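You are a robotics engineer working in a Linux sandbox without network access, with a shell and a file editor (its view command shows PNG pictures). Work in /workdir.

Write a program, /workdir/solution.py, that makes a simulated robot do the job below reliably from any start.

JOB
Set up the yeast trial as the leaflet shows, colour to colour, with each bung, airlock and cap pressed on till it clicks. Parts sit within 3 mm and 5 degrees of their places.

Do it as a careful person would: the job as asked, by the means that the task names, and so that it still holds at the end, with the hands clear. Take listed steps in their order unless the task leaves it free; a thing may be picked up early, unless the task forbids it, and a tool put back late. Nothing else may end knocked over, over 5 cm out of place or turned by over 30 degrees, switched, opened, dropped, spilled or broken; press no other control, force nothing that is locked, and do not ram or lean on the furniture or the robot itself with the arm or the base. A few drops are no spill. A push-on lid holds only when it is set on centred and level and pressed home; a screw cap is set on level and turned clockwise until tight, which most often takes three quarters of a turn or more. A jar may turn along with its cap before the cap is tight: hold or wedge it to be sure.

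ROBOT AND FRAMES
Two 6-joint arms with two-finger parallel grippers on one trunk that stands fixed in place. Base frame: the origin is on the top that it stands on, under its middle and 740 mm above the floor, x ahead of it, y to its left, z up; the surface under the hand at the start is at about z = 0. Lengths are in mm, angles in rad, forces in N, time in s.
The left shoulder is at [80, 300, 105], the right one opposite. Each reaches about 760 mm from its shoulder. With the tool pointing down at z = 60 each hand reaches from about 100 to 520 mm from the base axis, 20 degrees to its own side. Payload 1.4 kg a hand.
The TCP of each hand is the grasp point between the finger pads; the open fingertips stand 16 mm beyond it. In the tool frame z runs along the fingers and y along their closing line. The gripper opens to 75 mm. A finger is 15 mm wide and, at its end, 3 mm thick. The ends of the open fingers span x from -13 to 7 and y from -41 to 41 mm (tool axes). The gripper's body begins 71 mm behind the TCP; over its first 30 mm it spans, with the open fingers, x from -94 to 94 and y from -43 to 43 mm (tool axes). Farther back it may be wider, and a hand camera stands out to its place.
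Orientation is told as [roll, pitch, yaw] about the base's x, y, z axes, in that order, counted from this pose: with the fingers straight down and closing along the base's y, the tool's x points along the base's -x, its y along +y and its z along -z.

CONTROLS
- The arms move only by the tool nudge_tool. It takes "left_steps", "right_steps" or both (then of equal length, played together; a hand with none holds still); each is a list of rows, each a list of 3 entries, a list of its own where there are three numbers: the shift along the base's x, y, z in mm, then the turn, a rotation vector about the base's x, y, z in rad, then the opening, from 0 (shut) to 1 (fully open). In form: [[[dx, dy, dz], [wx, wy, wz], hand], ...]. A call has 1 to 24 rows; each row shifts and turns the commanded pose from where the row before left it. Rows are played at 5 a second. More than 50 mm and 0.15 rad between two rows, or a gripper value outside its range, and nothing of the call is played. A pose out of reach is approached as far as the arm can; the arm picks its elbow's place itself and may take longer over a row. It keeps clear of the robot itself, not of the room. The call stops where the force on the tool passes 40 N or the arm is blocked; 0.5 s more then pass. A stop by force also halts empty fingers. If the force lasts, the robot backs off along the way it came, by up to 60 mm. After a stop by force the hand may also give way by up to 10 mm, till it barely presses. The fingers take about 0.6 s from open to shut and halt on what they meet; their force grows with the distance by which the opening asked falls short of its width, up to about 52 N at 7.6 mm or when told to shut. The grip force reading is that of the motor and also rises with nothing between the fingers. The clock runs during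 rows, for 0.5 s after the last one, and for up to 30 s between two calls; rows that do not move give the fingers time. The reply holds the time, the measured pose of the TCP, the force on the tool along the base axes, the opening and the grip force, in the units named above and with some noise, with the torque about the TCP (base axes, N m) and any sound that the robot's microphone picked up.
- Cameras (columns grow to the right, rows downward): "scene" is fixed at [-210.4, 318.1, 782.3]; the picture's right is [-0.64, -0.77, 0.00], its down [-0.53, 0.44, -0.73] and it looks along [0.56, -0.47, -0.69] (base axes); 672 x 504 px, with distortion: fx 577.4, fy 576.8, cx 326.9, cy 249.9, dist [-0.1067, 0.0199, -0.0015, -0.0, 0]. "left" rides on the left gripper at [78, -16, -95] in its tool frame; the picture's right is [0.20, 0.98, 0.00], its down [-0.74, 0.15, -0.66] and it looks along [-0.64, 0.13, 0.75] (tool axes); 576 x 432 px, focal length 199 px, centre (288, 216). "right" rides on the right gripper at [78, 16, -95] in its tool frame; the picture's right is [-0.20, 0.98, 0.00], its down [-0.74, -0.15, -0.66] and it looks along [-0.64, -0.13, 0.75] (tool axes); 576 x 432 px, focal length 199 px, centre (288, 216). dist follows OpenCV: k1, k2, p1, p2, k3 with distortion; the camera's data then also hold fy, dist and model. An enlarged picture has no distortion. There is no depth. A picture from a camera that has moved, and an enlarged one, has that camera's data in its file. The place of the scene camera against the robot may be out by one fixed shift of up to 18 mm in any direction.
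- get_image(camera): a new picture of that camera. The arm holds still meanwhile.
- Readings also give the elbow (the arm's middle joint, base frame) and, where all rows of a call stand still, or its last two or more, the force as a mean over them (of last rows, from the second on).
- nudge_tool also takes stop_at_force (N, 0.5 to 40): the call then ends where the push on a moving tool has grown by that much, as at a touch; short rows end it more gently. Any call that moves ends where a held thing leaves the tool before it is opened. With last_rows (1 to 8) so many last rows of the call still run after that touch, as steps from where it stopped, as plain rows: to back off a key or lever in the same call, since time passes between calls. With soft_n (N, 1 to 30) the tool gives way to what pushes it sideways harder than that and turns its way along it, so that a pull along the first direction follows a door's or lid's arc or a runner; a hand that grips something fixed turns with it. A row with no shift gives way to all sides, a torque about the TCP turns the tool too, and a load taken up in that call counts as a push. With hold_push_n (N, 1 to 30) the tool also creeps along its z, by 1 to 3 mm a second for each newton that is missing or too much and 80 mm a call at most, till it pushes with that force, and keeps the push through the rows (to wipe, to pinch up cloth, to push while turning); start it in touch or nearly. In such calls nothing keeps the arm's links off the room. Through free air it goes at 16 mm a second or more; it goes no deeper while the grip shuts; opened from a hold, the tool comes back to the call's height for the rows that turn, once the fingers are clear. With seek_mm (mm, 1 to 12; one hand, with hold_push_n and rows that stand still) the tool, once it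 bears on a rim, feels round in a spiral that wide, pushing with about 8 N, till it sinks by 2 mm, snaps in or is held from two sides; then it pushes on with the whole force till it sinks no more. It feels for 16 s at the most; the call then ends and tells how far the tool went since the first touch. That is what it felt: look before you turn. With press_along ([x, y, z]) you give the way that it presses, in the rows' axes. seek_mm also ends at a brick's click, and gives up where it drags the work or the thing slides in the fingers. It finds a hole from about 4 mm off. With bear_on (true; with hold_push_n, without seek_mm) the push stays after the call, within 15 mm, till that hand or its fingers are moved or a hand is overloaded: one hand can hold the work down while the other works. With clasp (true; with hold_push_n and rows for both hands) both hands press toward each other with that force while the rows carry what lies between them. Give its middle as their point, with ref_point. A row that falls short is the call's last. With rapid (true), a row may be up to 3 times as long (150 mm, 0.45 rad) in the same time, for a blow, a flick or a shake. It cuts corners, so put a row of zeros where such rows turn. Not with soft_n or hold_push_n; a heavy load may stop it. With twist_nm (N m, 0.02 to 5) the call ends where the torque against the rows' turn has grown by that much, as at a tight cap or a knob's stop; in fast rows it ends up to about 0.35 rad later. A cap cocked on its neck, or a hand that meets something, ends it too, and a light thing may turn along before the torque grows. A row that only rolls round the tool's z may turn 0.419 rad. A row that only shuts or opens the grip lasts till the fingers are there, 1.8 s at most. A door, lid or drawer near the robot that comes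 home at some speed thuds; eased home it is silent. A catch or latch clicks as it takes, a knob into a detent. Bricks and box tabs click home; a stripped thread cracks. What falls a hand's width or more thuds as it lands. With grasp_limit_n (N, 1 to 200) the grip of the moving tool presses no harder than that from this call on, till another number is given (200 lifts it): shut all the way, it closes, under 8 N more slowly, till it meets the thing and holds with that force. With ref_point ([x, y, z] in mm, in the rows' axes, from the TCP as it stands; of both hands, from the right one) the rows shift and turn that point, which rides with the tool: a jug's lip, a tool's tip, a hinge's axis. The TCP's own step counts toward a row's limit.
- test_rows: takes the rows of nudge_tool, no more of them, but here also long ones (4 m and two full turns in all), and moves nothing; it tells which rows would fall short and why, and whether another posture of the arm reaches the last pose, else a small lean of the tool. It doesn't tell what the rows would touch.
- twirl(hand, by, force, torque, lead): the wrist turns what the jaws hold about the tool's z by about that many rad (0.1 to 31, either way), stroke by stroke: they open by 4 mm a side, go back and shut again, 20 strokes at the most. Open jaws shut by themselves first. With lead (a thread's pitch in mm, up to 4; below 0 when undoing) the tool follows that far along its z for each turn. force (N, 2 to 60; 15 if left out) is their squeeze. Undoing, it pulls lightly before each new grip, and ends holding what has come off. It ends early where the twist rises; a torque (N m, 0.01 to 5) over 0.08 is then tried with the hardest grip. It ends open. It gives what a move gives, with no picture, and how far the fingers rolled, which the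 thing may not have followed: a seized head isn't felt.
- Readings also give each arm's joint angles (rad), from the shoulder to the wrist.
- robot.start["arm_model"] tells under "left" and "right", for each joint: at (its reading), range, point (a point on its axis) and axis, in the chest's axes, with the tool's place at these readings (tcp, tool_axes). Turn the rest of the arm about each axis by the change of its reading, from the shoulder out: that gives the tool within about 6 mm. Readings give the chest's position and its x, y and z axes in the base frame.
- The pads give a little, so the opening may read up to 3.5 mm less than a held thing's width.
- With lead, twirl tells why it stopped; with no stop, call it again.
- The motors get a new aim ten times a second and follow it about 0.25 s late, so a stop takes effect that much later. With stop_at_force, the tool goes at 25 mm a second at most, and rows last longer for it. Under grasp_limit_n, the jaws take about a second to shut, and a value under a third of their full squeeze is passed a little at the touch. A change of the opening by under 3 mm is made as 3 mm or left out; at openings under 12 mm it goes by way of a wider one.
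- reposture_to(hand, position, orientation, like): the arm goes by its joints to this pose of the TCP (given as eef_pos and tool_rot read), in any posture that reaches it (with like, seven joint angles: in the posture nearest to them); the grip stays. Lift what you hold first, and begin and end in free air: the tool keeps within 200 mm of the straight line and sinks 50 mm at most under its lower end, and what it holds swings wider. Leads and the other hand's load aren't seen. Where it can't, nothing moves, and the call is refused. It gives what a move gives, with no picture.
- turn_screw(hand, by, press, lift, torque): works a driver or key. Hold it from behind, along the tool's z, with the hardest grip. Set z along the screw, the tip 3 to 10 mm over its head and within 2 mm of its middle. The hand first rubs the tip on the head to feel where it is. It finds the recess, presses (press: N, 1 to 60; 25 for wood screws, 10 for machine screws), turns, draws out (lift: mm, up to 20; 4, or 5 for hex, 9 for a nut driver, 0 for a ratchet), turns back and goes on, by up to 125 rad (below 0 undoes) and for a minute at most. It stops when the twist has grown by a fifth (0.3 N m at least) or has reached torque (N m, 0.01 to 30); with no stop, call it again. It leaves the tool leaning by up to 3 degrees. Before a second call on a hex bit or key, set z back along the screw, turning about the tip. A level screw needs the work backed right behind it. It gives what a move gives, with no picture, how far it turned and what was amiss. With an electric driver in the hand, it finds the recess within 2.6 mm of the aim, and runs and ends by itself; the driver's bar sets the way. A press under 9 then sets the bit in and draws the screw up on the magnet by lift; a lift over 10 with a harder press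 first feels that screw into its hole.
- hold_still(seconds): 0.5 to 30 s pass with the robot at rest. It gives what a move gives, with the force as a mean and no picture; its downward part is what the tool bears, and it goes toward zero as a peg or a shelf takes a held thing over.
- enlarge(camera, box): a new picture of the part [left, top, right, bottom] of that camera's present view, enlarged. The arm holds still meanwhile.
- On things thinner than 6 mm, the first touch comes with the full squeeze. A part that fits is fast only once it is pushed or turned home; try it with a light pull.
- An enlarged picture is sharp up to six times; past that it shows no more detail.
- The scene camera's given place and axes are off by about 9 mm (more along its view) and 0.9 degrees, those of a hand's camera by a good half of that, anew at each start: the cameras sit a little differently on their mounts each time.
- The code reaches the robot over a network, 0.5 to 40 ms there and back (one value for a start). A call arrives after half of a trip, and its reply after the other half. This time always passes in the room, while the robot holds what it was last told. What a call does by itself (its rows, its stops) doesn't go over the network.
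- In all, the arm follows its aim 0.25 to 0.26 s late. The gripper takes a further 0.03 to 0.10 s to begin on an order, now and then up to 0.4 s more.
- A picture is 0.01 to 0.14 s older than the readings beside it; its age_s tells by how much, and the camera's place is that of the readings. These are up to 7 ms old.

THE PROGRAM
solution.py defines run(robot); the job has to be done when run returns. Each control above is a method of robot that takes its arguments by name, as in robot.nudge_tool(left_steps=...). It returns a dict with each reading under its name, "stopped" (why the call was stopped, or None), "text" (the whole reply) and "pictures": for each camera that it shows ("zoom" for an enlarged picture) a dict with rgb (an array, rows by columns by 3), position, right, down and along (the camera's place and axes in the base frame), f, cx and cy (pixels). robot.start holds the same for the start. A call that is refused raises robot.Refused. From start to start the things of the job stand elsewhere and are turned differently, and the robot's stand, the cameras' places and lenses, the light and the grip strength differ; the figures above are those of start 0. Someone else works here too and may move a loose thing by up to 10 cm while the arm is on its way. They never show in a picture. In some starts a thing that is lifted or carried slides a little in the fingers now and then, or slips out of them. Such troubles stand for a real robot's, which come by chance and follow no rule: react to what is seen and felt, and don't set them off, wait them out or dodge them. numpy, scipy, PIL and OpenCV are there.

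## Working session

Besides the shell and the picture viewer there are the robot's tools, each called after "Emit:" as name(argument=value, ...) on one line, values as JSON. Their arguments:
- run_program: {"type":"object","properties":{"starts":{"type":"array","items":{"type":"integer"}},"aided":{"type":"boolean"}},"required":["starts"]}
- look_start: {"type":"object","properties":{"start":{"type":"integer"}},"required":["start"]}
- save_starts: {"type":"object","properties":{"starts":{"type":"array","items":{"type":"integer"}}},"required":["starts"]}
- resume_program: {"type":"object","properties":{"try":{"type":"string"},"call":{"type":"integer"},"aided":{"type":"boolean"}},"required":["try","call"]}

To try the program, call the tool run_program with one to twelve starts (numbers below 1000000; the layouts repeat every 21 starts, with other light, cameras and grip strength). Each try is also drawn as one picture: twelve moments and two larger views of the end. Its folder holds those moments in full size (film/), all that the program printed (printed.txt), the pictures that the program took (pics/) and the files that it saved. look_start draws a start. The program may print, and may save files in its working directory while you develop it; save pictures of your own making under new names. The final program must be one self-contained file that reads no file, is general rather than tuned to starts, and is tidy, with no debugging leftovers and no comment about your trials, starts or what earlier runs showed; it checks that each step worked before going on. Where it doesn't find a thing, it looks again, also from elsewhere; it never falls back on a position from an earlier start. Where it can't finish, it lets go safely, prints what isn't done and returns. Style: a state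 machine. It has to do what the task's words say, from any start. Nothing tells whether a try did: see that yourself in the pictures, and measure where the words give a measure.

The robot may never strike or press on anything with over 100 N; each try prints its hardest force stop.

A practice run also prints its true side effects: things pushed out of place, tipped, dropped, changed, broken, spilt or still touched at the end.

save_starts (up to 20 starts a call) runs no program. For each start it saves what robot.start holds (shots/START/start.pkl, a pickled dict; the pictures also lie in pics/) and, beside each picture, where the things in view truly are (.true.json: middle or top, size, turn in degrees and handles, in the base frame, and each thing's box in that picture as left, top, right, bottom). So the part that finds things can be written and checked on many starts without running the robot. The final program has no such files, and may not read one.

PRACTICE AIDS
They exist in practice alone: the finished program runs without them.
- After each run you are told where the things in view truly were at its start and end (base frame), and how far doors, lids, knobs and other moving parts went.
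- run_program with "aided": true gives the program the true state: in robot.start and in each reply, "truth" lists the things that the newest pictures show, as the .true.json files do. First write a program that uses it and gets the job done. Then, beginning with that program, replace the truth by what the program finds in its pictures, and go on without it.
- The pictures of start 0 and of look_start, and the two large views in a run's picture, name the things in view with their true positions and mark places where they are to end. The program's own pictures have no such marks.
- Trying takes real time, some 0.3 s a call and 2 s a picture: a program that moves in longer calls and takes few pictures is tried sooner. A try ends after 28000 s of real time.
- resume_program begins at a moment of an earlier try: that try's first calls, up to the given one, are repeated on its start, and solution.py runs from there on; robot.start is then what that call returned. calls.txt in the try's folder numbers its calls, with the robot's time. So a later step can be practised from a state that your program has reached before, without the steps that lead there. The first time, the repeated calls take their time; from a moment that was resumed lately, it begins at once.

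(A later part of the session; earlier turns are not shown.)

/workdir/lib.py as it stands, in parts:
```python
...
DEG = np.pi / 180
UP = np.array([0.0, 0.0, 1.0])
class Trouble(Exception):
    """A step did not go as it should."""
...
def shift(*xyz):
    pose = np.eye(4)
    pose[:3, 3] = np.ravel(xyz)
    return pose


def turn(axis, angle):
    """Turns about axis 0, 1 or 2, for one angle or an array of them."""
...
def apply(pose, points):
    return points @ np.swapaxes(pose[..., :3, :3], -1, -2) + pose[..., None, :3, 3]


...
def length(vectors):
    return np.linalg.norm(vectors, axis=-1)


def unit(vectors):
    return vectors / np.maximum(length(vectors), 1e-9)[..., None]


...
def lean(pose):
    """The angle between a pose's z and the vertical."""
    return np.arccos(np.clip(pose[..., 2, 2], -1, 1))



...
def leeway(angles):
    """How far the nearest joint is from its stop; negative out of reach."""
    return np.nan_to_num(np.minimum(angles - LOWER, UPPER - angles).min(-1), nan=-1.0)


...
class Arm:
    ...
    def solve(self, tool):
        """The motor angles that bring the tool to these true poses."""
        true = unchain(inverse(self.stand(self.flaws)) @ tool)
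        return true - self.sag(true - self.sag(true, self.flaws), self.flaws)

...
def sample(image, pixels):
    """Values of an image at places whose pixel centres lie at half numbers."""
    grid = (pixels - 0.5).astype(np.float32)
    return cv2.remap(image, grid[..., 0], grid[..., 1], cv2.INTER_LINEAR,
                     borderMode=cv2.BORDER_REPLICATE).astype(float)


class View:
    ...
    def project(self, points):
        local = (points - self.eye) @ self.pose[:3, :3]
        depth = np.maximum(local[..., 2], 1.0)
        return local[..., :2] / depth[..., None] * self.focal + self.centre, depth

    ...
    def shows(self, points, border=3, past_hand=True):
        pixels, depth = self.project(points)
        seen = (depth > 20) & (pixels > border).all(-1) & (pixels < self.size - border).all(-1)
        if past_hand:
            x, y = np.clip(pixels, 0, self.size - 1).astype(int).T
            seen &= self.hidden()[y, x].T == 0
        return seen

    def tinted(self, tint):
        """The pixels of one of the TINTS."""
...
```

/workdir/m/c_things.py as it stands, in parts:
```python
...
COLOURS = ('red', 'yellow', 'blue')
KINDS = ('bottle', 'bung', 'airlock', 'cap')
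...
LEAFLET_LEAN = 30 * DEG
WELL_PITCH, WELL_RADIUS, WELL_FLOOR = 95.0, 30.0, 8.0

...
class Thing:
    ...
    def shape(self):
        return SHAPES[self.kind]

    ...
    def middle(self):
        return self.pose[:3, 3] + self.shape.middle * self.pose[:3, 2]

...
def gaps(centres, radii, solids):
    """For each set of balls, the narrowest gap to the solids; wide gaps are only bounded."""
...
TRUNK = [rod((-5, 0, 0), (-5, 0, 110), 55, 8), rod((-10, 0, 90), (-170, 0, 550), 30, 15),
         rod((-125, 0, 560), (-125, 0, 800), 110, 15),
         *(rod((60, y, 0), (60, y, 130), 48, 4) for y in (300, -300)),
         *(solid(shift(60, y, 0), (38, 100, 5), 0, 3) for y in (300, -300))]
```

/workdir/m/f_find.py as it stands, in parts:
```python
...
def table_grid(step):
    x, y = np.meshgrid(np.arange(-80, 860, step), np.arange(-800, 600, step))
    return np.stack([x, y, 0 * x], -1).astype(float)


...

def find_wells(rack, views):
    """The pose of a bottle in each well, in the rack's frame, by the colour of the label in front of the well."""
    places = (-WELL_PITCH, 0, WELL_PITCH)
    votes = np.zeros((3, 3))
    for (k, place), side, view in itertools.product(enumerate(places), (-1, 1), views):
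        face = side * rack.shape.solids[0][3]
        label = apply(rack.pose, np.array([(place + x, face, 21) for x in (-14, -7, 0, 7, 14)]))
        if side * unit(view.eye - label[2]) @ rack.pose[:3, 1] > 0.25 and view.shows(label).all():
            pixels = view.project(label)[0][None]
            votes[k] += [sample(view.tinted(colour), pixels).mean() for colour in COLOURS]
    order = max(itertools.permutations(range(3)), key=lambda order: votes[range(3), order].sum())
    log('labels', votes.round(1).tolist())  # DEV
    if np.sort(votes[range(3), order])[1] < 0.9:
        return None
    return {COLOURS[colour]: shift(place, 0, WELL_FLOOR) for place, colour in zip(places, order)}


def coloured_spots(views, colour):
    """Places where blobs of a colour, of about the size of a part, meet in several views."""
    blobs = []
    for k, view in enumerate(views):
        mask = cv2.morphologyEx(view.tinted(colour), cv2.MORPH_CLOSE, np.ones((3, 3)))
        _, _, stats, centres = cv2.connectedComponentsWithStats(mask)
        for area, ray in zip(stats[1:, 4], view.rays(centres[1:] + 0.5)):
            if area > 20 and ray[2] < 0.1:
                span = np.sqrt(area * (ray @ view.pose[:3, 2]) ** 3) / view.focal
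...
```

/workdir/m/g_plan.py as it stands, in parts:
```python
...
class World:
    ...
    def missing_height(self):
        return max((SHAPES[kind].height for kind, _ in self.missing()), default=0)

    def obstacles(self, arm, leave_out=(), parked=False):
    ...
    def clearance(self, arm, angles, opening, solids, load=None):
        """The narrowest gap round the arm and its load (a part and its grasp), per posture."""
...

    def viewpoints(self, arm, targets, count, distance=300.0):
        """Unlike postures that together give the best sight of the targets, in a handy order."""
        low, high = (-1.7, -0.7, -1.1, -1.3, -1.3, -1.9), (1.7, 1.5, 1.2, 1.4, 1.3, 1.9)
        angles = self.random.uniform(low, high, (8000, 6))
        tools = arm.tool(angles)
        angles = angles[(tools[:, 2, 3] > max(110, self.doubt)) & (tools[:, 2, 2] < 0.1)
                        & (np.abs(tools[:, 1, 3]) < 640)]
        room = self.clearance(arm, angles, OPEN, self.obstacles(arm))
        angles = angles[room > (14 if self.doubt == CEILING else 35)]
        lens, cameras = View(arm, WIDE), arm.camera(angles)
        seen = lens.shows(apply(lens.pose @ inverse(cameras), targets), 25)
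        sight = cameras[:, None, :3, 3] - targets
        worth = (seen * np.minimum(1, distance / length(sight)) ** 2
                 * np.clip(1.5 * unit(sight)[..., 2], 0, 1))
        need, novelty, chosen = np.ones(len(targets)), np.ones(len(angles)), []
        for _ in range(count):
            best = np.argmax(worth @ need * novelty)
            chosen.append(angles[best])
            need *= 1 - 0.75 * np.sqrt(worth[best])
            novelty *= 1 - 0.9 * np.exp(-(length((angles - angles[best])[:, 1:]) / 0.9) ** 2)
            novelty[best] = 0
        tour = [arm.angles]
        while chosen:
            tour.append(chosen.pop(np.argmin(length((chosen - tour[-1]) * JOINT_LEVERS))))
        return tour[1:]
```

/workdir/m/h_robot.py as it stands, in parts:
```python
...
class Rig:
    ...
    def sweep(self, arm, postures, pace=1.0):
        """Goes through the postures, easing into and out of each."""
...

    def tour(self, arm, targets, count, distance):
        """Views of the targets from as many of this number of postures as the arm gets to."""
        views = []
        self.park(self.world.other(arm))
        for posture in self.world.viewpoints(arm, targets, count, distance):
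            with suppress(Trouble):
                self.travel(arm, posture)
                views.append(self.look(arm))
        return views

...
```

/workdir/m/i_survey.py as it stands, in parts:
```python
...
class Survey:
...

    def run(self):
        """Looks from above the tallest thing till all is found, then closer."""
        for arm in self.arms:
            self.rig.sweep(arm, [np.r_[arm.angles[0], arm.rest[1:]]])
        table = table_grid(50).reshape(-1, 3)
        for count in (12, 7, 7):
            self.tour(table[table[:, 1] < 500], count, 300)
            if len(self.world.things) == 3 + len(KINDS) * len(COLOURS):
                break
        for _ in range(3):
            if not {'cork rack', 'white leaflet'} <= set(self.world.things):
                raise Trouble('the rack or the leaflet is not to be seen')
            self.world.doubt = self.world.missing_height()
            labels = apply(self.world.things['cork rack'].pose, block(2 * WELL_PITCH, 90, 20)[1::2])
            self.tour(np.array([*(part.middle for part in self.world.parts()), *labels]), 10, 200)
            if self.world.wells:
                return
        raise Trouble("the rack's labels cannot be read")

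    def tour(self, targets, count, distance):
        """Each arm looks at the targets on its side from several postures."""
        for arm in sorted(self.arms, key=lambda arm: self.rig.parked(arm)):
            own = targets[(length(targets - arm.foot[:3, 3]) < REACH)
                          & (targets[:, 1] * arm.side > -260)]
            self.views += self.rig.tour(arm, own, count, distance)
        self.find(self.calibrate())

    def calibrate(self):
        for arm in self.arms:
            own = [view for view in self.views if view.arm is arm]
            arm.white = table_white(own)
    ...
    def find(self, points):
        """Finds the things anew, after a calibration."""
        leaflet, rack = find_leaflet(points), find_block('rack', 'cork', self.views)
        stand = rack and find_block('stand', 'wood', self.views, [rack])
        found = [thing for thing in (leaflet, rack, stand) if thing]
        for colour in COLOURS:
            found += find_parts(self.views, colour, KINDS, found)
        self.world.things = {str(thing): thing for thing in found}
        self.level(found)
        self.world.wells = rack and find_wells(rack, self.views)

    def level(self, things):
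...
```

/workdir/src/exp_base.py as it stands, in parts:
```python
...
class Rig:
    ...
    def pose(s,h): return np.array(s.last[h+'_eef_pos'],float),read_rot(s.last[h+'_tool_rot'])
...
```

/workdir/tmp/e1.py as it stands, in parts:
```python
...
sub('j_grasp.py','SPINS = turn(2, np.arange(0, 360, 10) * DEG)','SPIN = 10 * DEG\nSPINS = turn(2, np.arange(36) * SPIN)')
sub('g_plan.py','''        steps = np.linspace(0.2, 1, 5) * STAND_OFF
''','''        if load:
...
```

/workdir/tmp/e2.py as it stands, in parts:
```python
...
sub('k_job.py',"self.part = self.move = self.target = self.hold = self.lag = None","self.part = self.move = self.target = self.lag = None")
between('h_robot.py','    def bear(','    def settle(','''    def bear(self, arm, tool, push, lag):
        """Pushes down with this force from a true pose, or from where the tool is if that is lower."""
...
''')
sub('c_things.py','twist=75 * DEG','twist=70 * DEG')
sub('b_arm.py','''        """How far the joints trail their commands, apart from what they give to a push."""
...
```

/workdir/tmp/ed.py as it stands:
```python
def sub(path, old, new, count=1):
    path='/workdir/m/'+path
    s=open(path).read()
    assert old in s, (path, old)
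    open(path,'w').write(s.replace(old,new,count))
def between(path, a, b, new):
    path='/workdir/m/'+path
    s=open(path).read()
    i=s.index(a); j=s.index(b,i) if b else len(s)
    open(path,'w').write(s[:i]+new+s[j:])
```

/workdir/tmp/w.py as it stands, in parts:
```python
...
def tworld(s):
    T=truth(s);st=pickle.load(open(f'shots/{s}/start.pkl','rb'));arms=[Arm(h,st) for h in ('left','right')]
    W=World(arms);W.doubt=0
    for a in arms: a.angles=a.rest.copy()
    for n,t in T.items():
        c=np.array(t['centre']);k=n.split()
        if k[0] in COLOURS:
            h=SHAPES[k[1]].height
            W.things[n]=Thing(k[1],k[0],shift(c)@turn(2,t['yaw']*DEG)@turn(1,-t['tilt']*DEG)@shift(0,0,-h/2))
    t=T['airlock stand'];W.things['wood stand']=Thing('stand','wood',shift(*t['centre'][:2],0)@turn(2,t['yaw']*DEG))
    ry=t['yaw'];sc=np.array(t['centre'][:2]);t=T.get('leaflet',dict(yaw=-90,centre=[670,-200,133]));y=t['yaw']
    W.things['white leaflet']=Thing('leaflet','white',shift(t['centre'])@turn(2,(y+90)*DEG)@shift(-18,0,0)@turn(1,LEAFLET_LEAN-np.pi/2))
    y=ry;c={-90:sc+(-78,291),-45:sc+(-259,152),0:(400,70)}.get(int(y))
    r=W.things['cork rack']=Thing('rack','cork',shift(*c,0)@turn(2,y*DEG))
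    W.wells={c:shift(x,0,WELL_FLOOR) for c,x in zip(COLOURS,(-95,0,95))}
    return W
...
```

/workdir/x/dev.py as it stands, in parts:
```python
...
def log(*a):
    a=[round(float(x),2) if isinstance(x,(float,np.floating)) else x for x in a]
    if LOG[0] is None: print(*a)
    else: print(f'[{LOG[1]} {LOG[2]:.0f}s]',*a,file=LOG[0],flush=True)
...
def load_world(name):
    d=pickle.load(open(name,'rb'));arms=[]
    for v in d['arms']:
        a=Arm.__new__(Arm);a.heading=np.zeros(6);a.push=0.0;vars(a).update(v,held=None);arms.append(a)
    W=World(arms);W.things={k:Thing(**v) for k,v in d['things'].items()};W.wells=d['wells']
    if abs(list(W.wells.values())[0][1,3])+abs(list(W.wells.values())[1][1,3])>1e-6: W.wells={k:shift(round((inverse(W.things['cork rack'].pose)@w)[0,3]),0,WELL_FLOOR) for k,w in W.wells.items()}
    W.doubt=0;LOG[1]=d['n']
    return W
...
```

View /workdir/tmp/a.png

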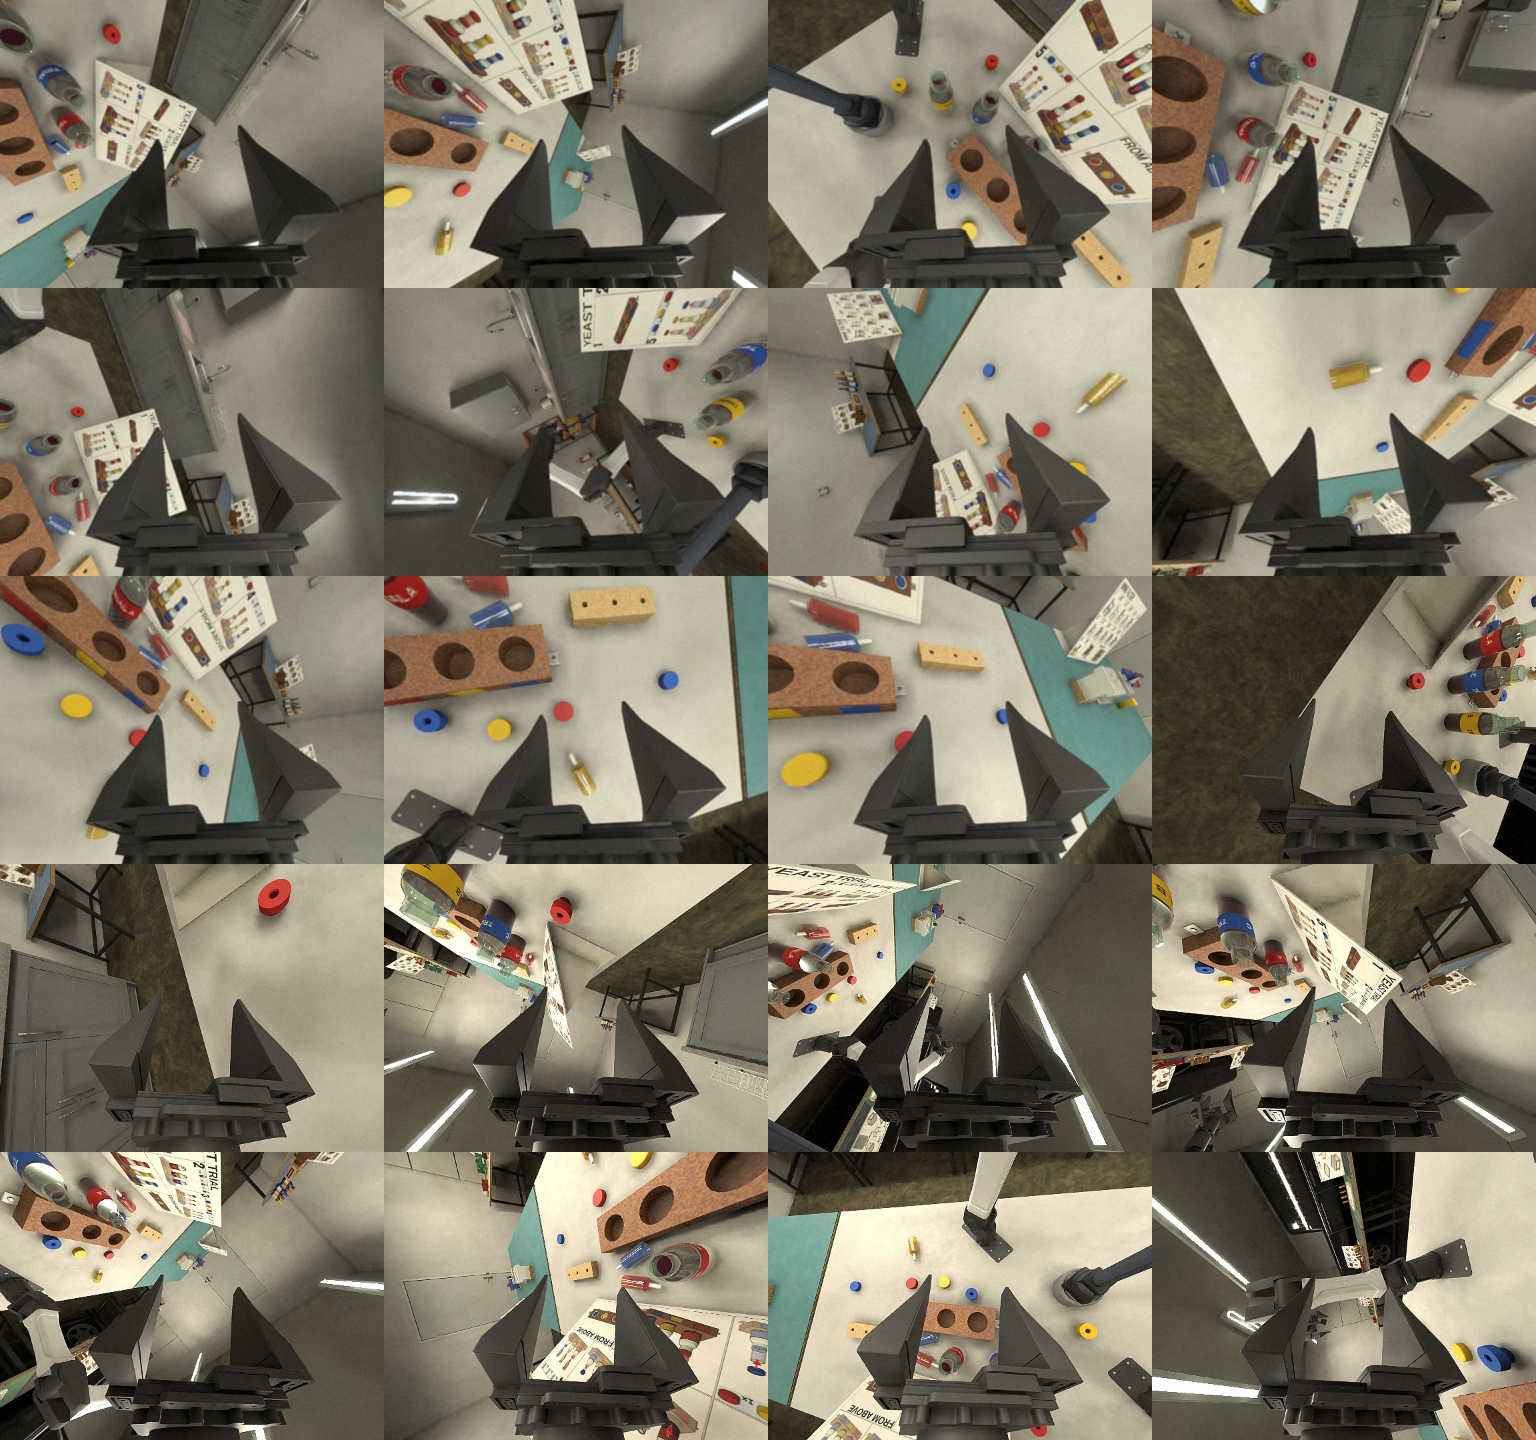

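```bash
cd /workdir && cat > tmp/e3.py <<'EOF'
from ed import *
between('f_find.py','def find_wells(','def coloured_spots(','''def label_points(rack, side):
    """Points of the three labels, if they are on this long side of the rack."""
    face = side * rack.shape.solids[0][3]
    return apply(rack.pose, np.array([[(place + x, face, 21) for x in (-14, -7, 0, 7, 14)]
                                      for place in WELLS]))


def find_wells(rack, views, things):
    """The pose of a bottle in each well, in the rack's frame, by the colour of the well's label."""
    solids = TRUNK + [each for thing in things if thing is not rack for each in thing.solids()]
    readings = []
    for side in (-1, 1):
        votes = np.zeros((3, 3))
        for (k, label), view in itertools.product(enumerate(label_points(rack, side)), views):
            if side * unit(view.eye - label[2]) @ rack.pose[:3, 1] > 0.2:
                sight = np.linspace(label, view.eye, 40, axis=1)
                seen = view.shows(label) & (gaps(sight, 0, solids) > 3)
                pixels = view.project(label)[0][None]
                votes[k] += [(seen * sample(view.tinted(colour), pixels)).mean() for colour in COLOURS]
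        log('labels', side, votes.round(1).tolist())  # DEV
        readings += [(votes[range(3), order].sum(), order) for order in itertools.permutations(range(3))]
    *_, (rival, _), (best, order) = sorted(readings)
    if best < 1.3 * rival + 1.5:
        return None
    return {COLOURS[colour]: shift(place, 0, WELL_FLOOR) for place, colour in zip(WELLS, order)}


''')
sub('c_things.py','WELL_PITCH, WELL_RADIUS, WELL_FLOOR = 95.0, 30.0, 8.0','WELLS, WELL_FLOOR = (-95.0, 0.0, 95.0), 8.0')
between('i_survey.py','    def run(self):','    def tour(','''    def run(self):
        """Looks from above the tallest thing till all is found, then closer."""
        world = self.world
        for arm in self.arms:
            self.rig.sweep(arm, [np.r_[arm.angles[0], arm.rest[1:]]])
        table = table_grid(50).reshape(-1, 3)
        for count in (12, 7, 7):
            self.tour(table[table[:, 1] < 500], count, 300)
            if len(world.things) == 3 + len(KINDS) * len(COLOURS):
                break
        if not {'cork rack', 'white leaflet'} <= set(world.things):
            raise Trouble('the rack or the leaflet is not to be seen')
        world.doubt = world.missing_height()
        self.tour(np.array([thing.middle for thing in world.things.values()
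                            if thing.kind != 'leaflet']), 10, 200)
        world.wells = self.read_labels()

    def read_labels(self):
        """Reads the rack's labels; where they are not clear, it looks at its sides from nearer."""
        rack, things = self.world.things['cork rack'], self.world.things.values()
        front = np.sign(-rack.middle @ rack.pose[:3, 1])
        for side in (front, -front) * 3:
            if wells := find_wells(rack, self.views, things):
                return wells
            labels = label_points(rack, side)[:, 2]
            for arm in self.arms:
                self.views += self.rig.tour(arm, labels, 3, 200, side * rack.pose[:3, 1])
        raise Trouble("the rack's labels cannot be read")

''')
sub('i_survey.py',"        self.world.wells = rack and find_wells(rack, self.views)\n","")
sub('h_robot.py','def tour(self, arm, targets, count, distance):','def tour(self, arm, targets, count, distance, facing=UP):')
sub('h_robot.py','viewpoints(arm, targets, count, distance):','viewpoints(arm, targets, count, distance, facing):')
sub('g_plan.py','def viewpoints(self, arm, targets, count, distance=300.0):','def viewpoints(self, arm, targets, count, distance, facing):')
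sub('g_plan.py','np.clip(1.5 * unit(sight)[..., 2], 0, 1))','np.clip(1.5 * unit(sight) @ facing, 0, 1))')
EOF
PYTHONPATH=tmp python3 tmp/e3.py; grep -n "WELL_" m/*.py x/dev.py | cut -c1-140
sed -i 's/c={-90:sc+(-78,291),-45:sc+(-259,152),0:(400,70)}/c={-90:sc+(-80,290),-45:sc+(-262,148),0:(400,70)}/' tmp/w.py
cat > tmp/r2.py <<'EOF'
from w import *
def real(s):
    W=load_world(glob.glob(f'runs/029_start{s}/state.pkl')[0])
    for a in W.arms: a.angles=a.rest.copy()
    return W
if __name__=='__main__':
  for s,n in ((113,'yellow airlock'),(113,'red cap'),(116,'blue airlock'),(118,'red airlock'),(19,'yellow airlock'),(19,'red cap'),(123,'yellow airlock')):
    W=real(s) if s>100 else tworld(s);p=W.things[n];print(s,n,p.middle.round(),p.pose[:3,2].round(2))
    for a in W.arms:
        sol=W.obstacles(a,[p],parked=True)
        if length(p.middle[:2]-a.foot[:2,3])>780: continue
        G=[(h,w,z) for h,w in ((8,9),(15,9),(34,34),(40,34),(58,34),(76,34),(83,34)) for z in (13,)] if p.kind=='airlock' else [(8,41,12),(8,41,15)]
        for h,w,z in G:
            out=[]
            for mis in (0,12,24):
                poses=np.array([shift(0,0,h)@turn(0,m*DEG)@turn(1,np.pi-t)@shift(-1,0,-z) for t in np.arange(-180,180,4)*DEG for m in {mis,-mis}])
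                tools=(p.pose@turn(2,np.arange(0,360,5)*DEG)@poses[:,None]).reshape(-1,4,4)
                q=a.solve(tools);ok=(leeway(q)>.03)&(np.abs(tools[:,2,1])<.5);q=q[ok];tools=tools[ok]
                if not len(q): out.append('-');continue
                c=W.clearance(a,q,w+16,sol);i=c.argmax()
                out.append(f'{c[i]:.0f} tilt {180-lean(tools[i])/DEG:.0f} slant {np.arcsin(tools[i][2,1])/DEG:.0f} lee {leeway(q[i])/DEG:.0f}')
            print('  ',a.name,h,z,out)
EOF
./py tmp/r2.py
```

```text
m/c_things.py:77:WELLS, WELL_FLOOR = (-95.0, 0.0, 95.0), 8.0
m/f_find.py:105:    return {COLOURS[colour]: shift(place, 0, WELL_FLOOR) for place, colour in zip(WELLS, order)}
x/dev.py:64:    if abs(list(W.wells.values())[0][1,3])+abs(list(W.wells.values())[1][1,3])>1e-6: W.wells={k:shift(round((inverse(W.things['c
113 yellow airlock [735. -68.  16.] [ 0.6 -0.8 -0. ]
   left 8 13 ['-7 tilt 56 slant 20 lee 2', '-3 tilt 57 slant 29 lee 11', '-8 tilt 59 slant -18 lee 3']
   left 15 13 ['-9 tilt 58 slant 25 lee 6', '-12 tilt 59 slant 24 lee 6', '-8 tilt 62 slant -23 lee 5']
   left 34 13 ['-27 tilt 65 slant 25 lee 12', '-25 tilt 65 slant 29 lee 9', '-19 tilt 68 slant -27 lee 11']
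   left 40 13 ['-36 tilt 68 slant 20 lee 9', '-31 tilt 66 slant 24 lee 8', '-27 tilt 69 slant -23 lee 11']
   left 58 13 ['-55 tilt 76 slant 25 lee 13', '-43 tilt 72 slant 29 lee 4', '-37 tilt 75 slant -27 lee 9']
   left 76 13 ['-', '-67 tilt 80 slant 24 lee 5', '-54 tilt 82 slant -27 lee 4']
   left 83 13 ['-', '-77 tilt 86 slant 29 lee 4', '-71 tilt 89 slant -27 lee 7']
   right 8 13 ['-', '-', '2 tilt 56 slant 27 lee 11']
   right 15 13 ['-', '-', '6 tilt 56 slant 27 lee 10']
   right 34 13 ['-', '-', '-6 tilt 56 slant 27 lee 3']
   right 40 13 ['-', '-', '-7 tilt 60 slant 27 lee 14']
   right 58 13 ['-', '-', '-7 tilt 60 slant 27 lee 9']
   right 76 13 ['-', '-', '-7 tilt 63 slant 27 lee 13']
   right 83 13 ['-', '-', '-7 tilt 63 slant 27 lee 11']
113 red cap [766. 244.   8.] [0. 0. 1.]
   left 8 12 ['-4 tilt 52 slant -0 lee 3', '-14 tilt 53 slant 12 lee 4', '-31 tilt 52 slant -24 lee 6']
   left 8 15 ['-2 tilt 52 slant -0 lee 7', '-9 tilt 53 slant 12 lee 8', '-25 tilt 52 slant 24 lee 3']
116 blue airlock [ 776. -327.   16.] [0.9 0.4 0. ]
   right 8 13 ['14 tilt 48 slant -15 lee 17', '14 tilt 46 slant -24 lee 16', '14 tilt 51 slant 23 lee 3']
   right 15 13 ['12 tilt 49 slant -20 lee 20', '13 tilt 49 slant -24 lee 22', '13 tilt 36 slant 27 lee 2']
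   right 34 13 ['0 tilt 53 slant -20 lee 16', '-1 tilt 54 slant 0 lee 6', '-6 tilt 57 slant -27 lee 13']
   right 40 13 ['-2 tilt 53 slant -20 lee 9', '-2 tilt 53 slant -24 lee 6', '-6 tilt 57 slant -27 lee 2']
   right 58 13 ['-8 tilt 58 slant -25 lee 15', '-8 tilt 57 slant -29 lee 9', '-22 tilt 68 slant 27 lee 32']
   right 76 13 ['-18 tilt 61 slant -25 lee 6', '-21 tilt 63 slant -29 lee 8', '-17 tilt 65 slant 23 lee 10']
   right 83 13 ['-19 tilt 63 slant -30 lee 7', '-25 tilt 65 slant -29 lee 10', '-19 tilt 68 slant 27 lee 10']
118 red airlock [ 753. -352.   16.] [ 1.  -0.3 -0. ]
   right 8 13 ['2 tilt 47 slant 30 lee 24', '3 tilt 52 slant 29 lee 27', '4 tilt 56 slant 27 lee 25']
   right 15 13 ['4 tilt 47 slant 30 lee 17', '4 tilt 58 slant 29 lee 44', '5 tilt 42 slant 27 lee 22']
   right 34 13 ['7 tilt 48 slant 15 lee 19', '9 tilt 49 slant 15 lee 23', '2 tilt 44 slant 23 lee 10']
   right 40 13 ['11 tilt 48 slant 15 lee 11', '11 tilt 49 slant 15 lee 17', '2 tilt 48 slant 23 lee 18']
   right 58 13 ['11 tilt 52 slant 15 lee 8', '3 tilt 52 slant 20 lee 17', '-4 tilt 51 slant 27 lee 15']
   right 76 13 ['4 tilt 56 slant 20 lee 9', '-7 tilt 57 slant 29 lee 19', '-19 tilt 57 slant 27 lee 18']
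   right 83 13 ['-4 tilt 61 slant 25 lee 21', '-10 tilt 57 slant 29 lee 9', '-15 tilt 61 slant -27 lee 23']
19 yellow airlock [ 769. -329.   17.] [-1.  -0.1  0. ]
   right 8 13 ['-35 tilt 69 slant -30 lee 6', '-22 tilt 70 slant 29 lee 8', '-26 tilt 68 slant 27 lee 7']
   right 15 13 ['-31 tilt 72 slant 25 lee 4', '-18 tilt 67 slant 24 lee 3', '-24 tilt 67 slant 18 lee 11']
   right 34 13 ['-16 tilt 61 slant -25 lee 8', '-5 tilt 63 slant 29 lee 12', '-14 tilt 61 slant -27 lee 12']
   right 40 13 ['-12 tilt 65 slant 25 lee 2', '-4 tilt 60 slant 20 lee 7', '-6 tilt 57 slant -27 lee 6']
   right 58 13 ['-1 tilt 54 slant -5 lee 7', '3 tilt 56 slant 20 lee 12', '-2 tilt 54 slant 27 lee 12']
   right 76 13 ['-2 tilt 58 slant 25 lee 12', '0 tilt 54 slant 0 lee 15', '11 tilt 49 slant 14 lee 8']
   right 83 13 ['-7 tilt 51 slant 10 lee 8', '-1 tilt 55 slant 5 lee 20', '9 tilt 48 slant 18 lee 14']
19 red cap [ 704. -171.    8.] [0. 0. 1.]
   right 8 12 ['5 tilt 44 slant 0 lee 7', '-14 tilt 41 slant 12 lee 5', '-28 tilt 27 slant -24 lee 3']
   right 8 15 ['11 tilt 44 slant 0 lee 10', '-7 tilt 41 slant -12 lee 2', '-19 tilt 27 slant -24 lee 3']
123 yellow airlock [ 390. -279.   47.] [0.7 0.  0.7]
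   left 8 13 ['-21 tilt 61 slant -25 lee 58', '-21 tilt 32 slant 23 lee 3', '-21 tilt 57 slant 6 lee 20']
   left 15 13 ['-21 tilt 51 slant -15 lee 22', '-21 tilt 55 slant -12 lee 43', '-21 tilt 49 slant 0 lee 14']
   left 34 13 ['-18 tilt 68 slant -8 lee 15', '-15 tilt 64 slant 1 lee 14', '-14 tilt 53 slant 0 lee 22']
   left 40 13 ['-14 tilt 68 slant -8 lee 13', '-11 tilt 64 slant 1 lee 11', '-10 tilt 53 slant 0 lee 20']
   left 58 13 ['-1 tilt 68 slant -8 lee 4', '1 tilt 61 slant -3 lee 16', '3 tilt 53 slant 0 lee 10']
   left 76 13 ['10 tilt 65 slant -11 lee 16', '14 tilt 61 slant -3 lee 5', '15 tilt 57 slant 0 lee 19']
   left 83 13 ['15 tilt 65 slant -11 lee 12', '19 tilt 65 slant -3 lee 19', '20 tilt 57 slant 0 lee 16']
   right 8 13 ['-20 tilt 1 slant -1 lee 30', '-20 tilt 1 slant 1 lee 32', '-20 tilt 1 slant 0 lee 33']
   right 15 13 ['-20 tilt 1 slant -1 lee 29', '-20 tilt 1 slant 1 lee 31', '-20 tilt 18 slant -18 lee 13']
   right 34 13 ['-12 tilt 1 slant -1 lee 25', '-12 tilt 1 slant 1 lee 27', '-11 tilt 1 slant 0 lee 28']
   right 40 13 ['-8 tilt 1 slant -1 lee 24', '-7 tilt 1 slant 1 lee 26', '-7 tilt 1 slant 0 lee 26']
   right 58 13 ['5 tilt 1 slant -1 lee 20', '5 tilt 1 slant 1 lee 22', '6 tilt 1 slant 0 lee 23']
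   right 76 13 ['18 tilt 1 slant -1 lee 16', '18 tilt 1 slant 1 lee 18', '18 tilt 1 slant 0 lee 19']
   right 83 13 ['23 tilt 1 slant -1 lee 14', '23 tilt 1 slant 1 lee 16', '23 tilt 1 slant 0 lee 17']
```

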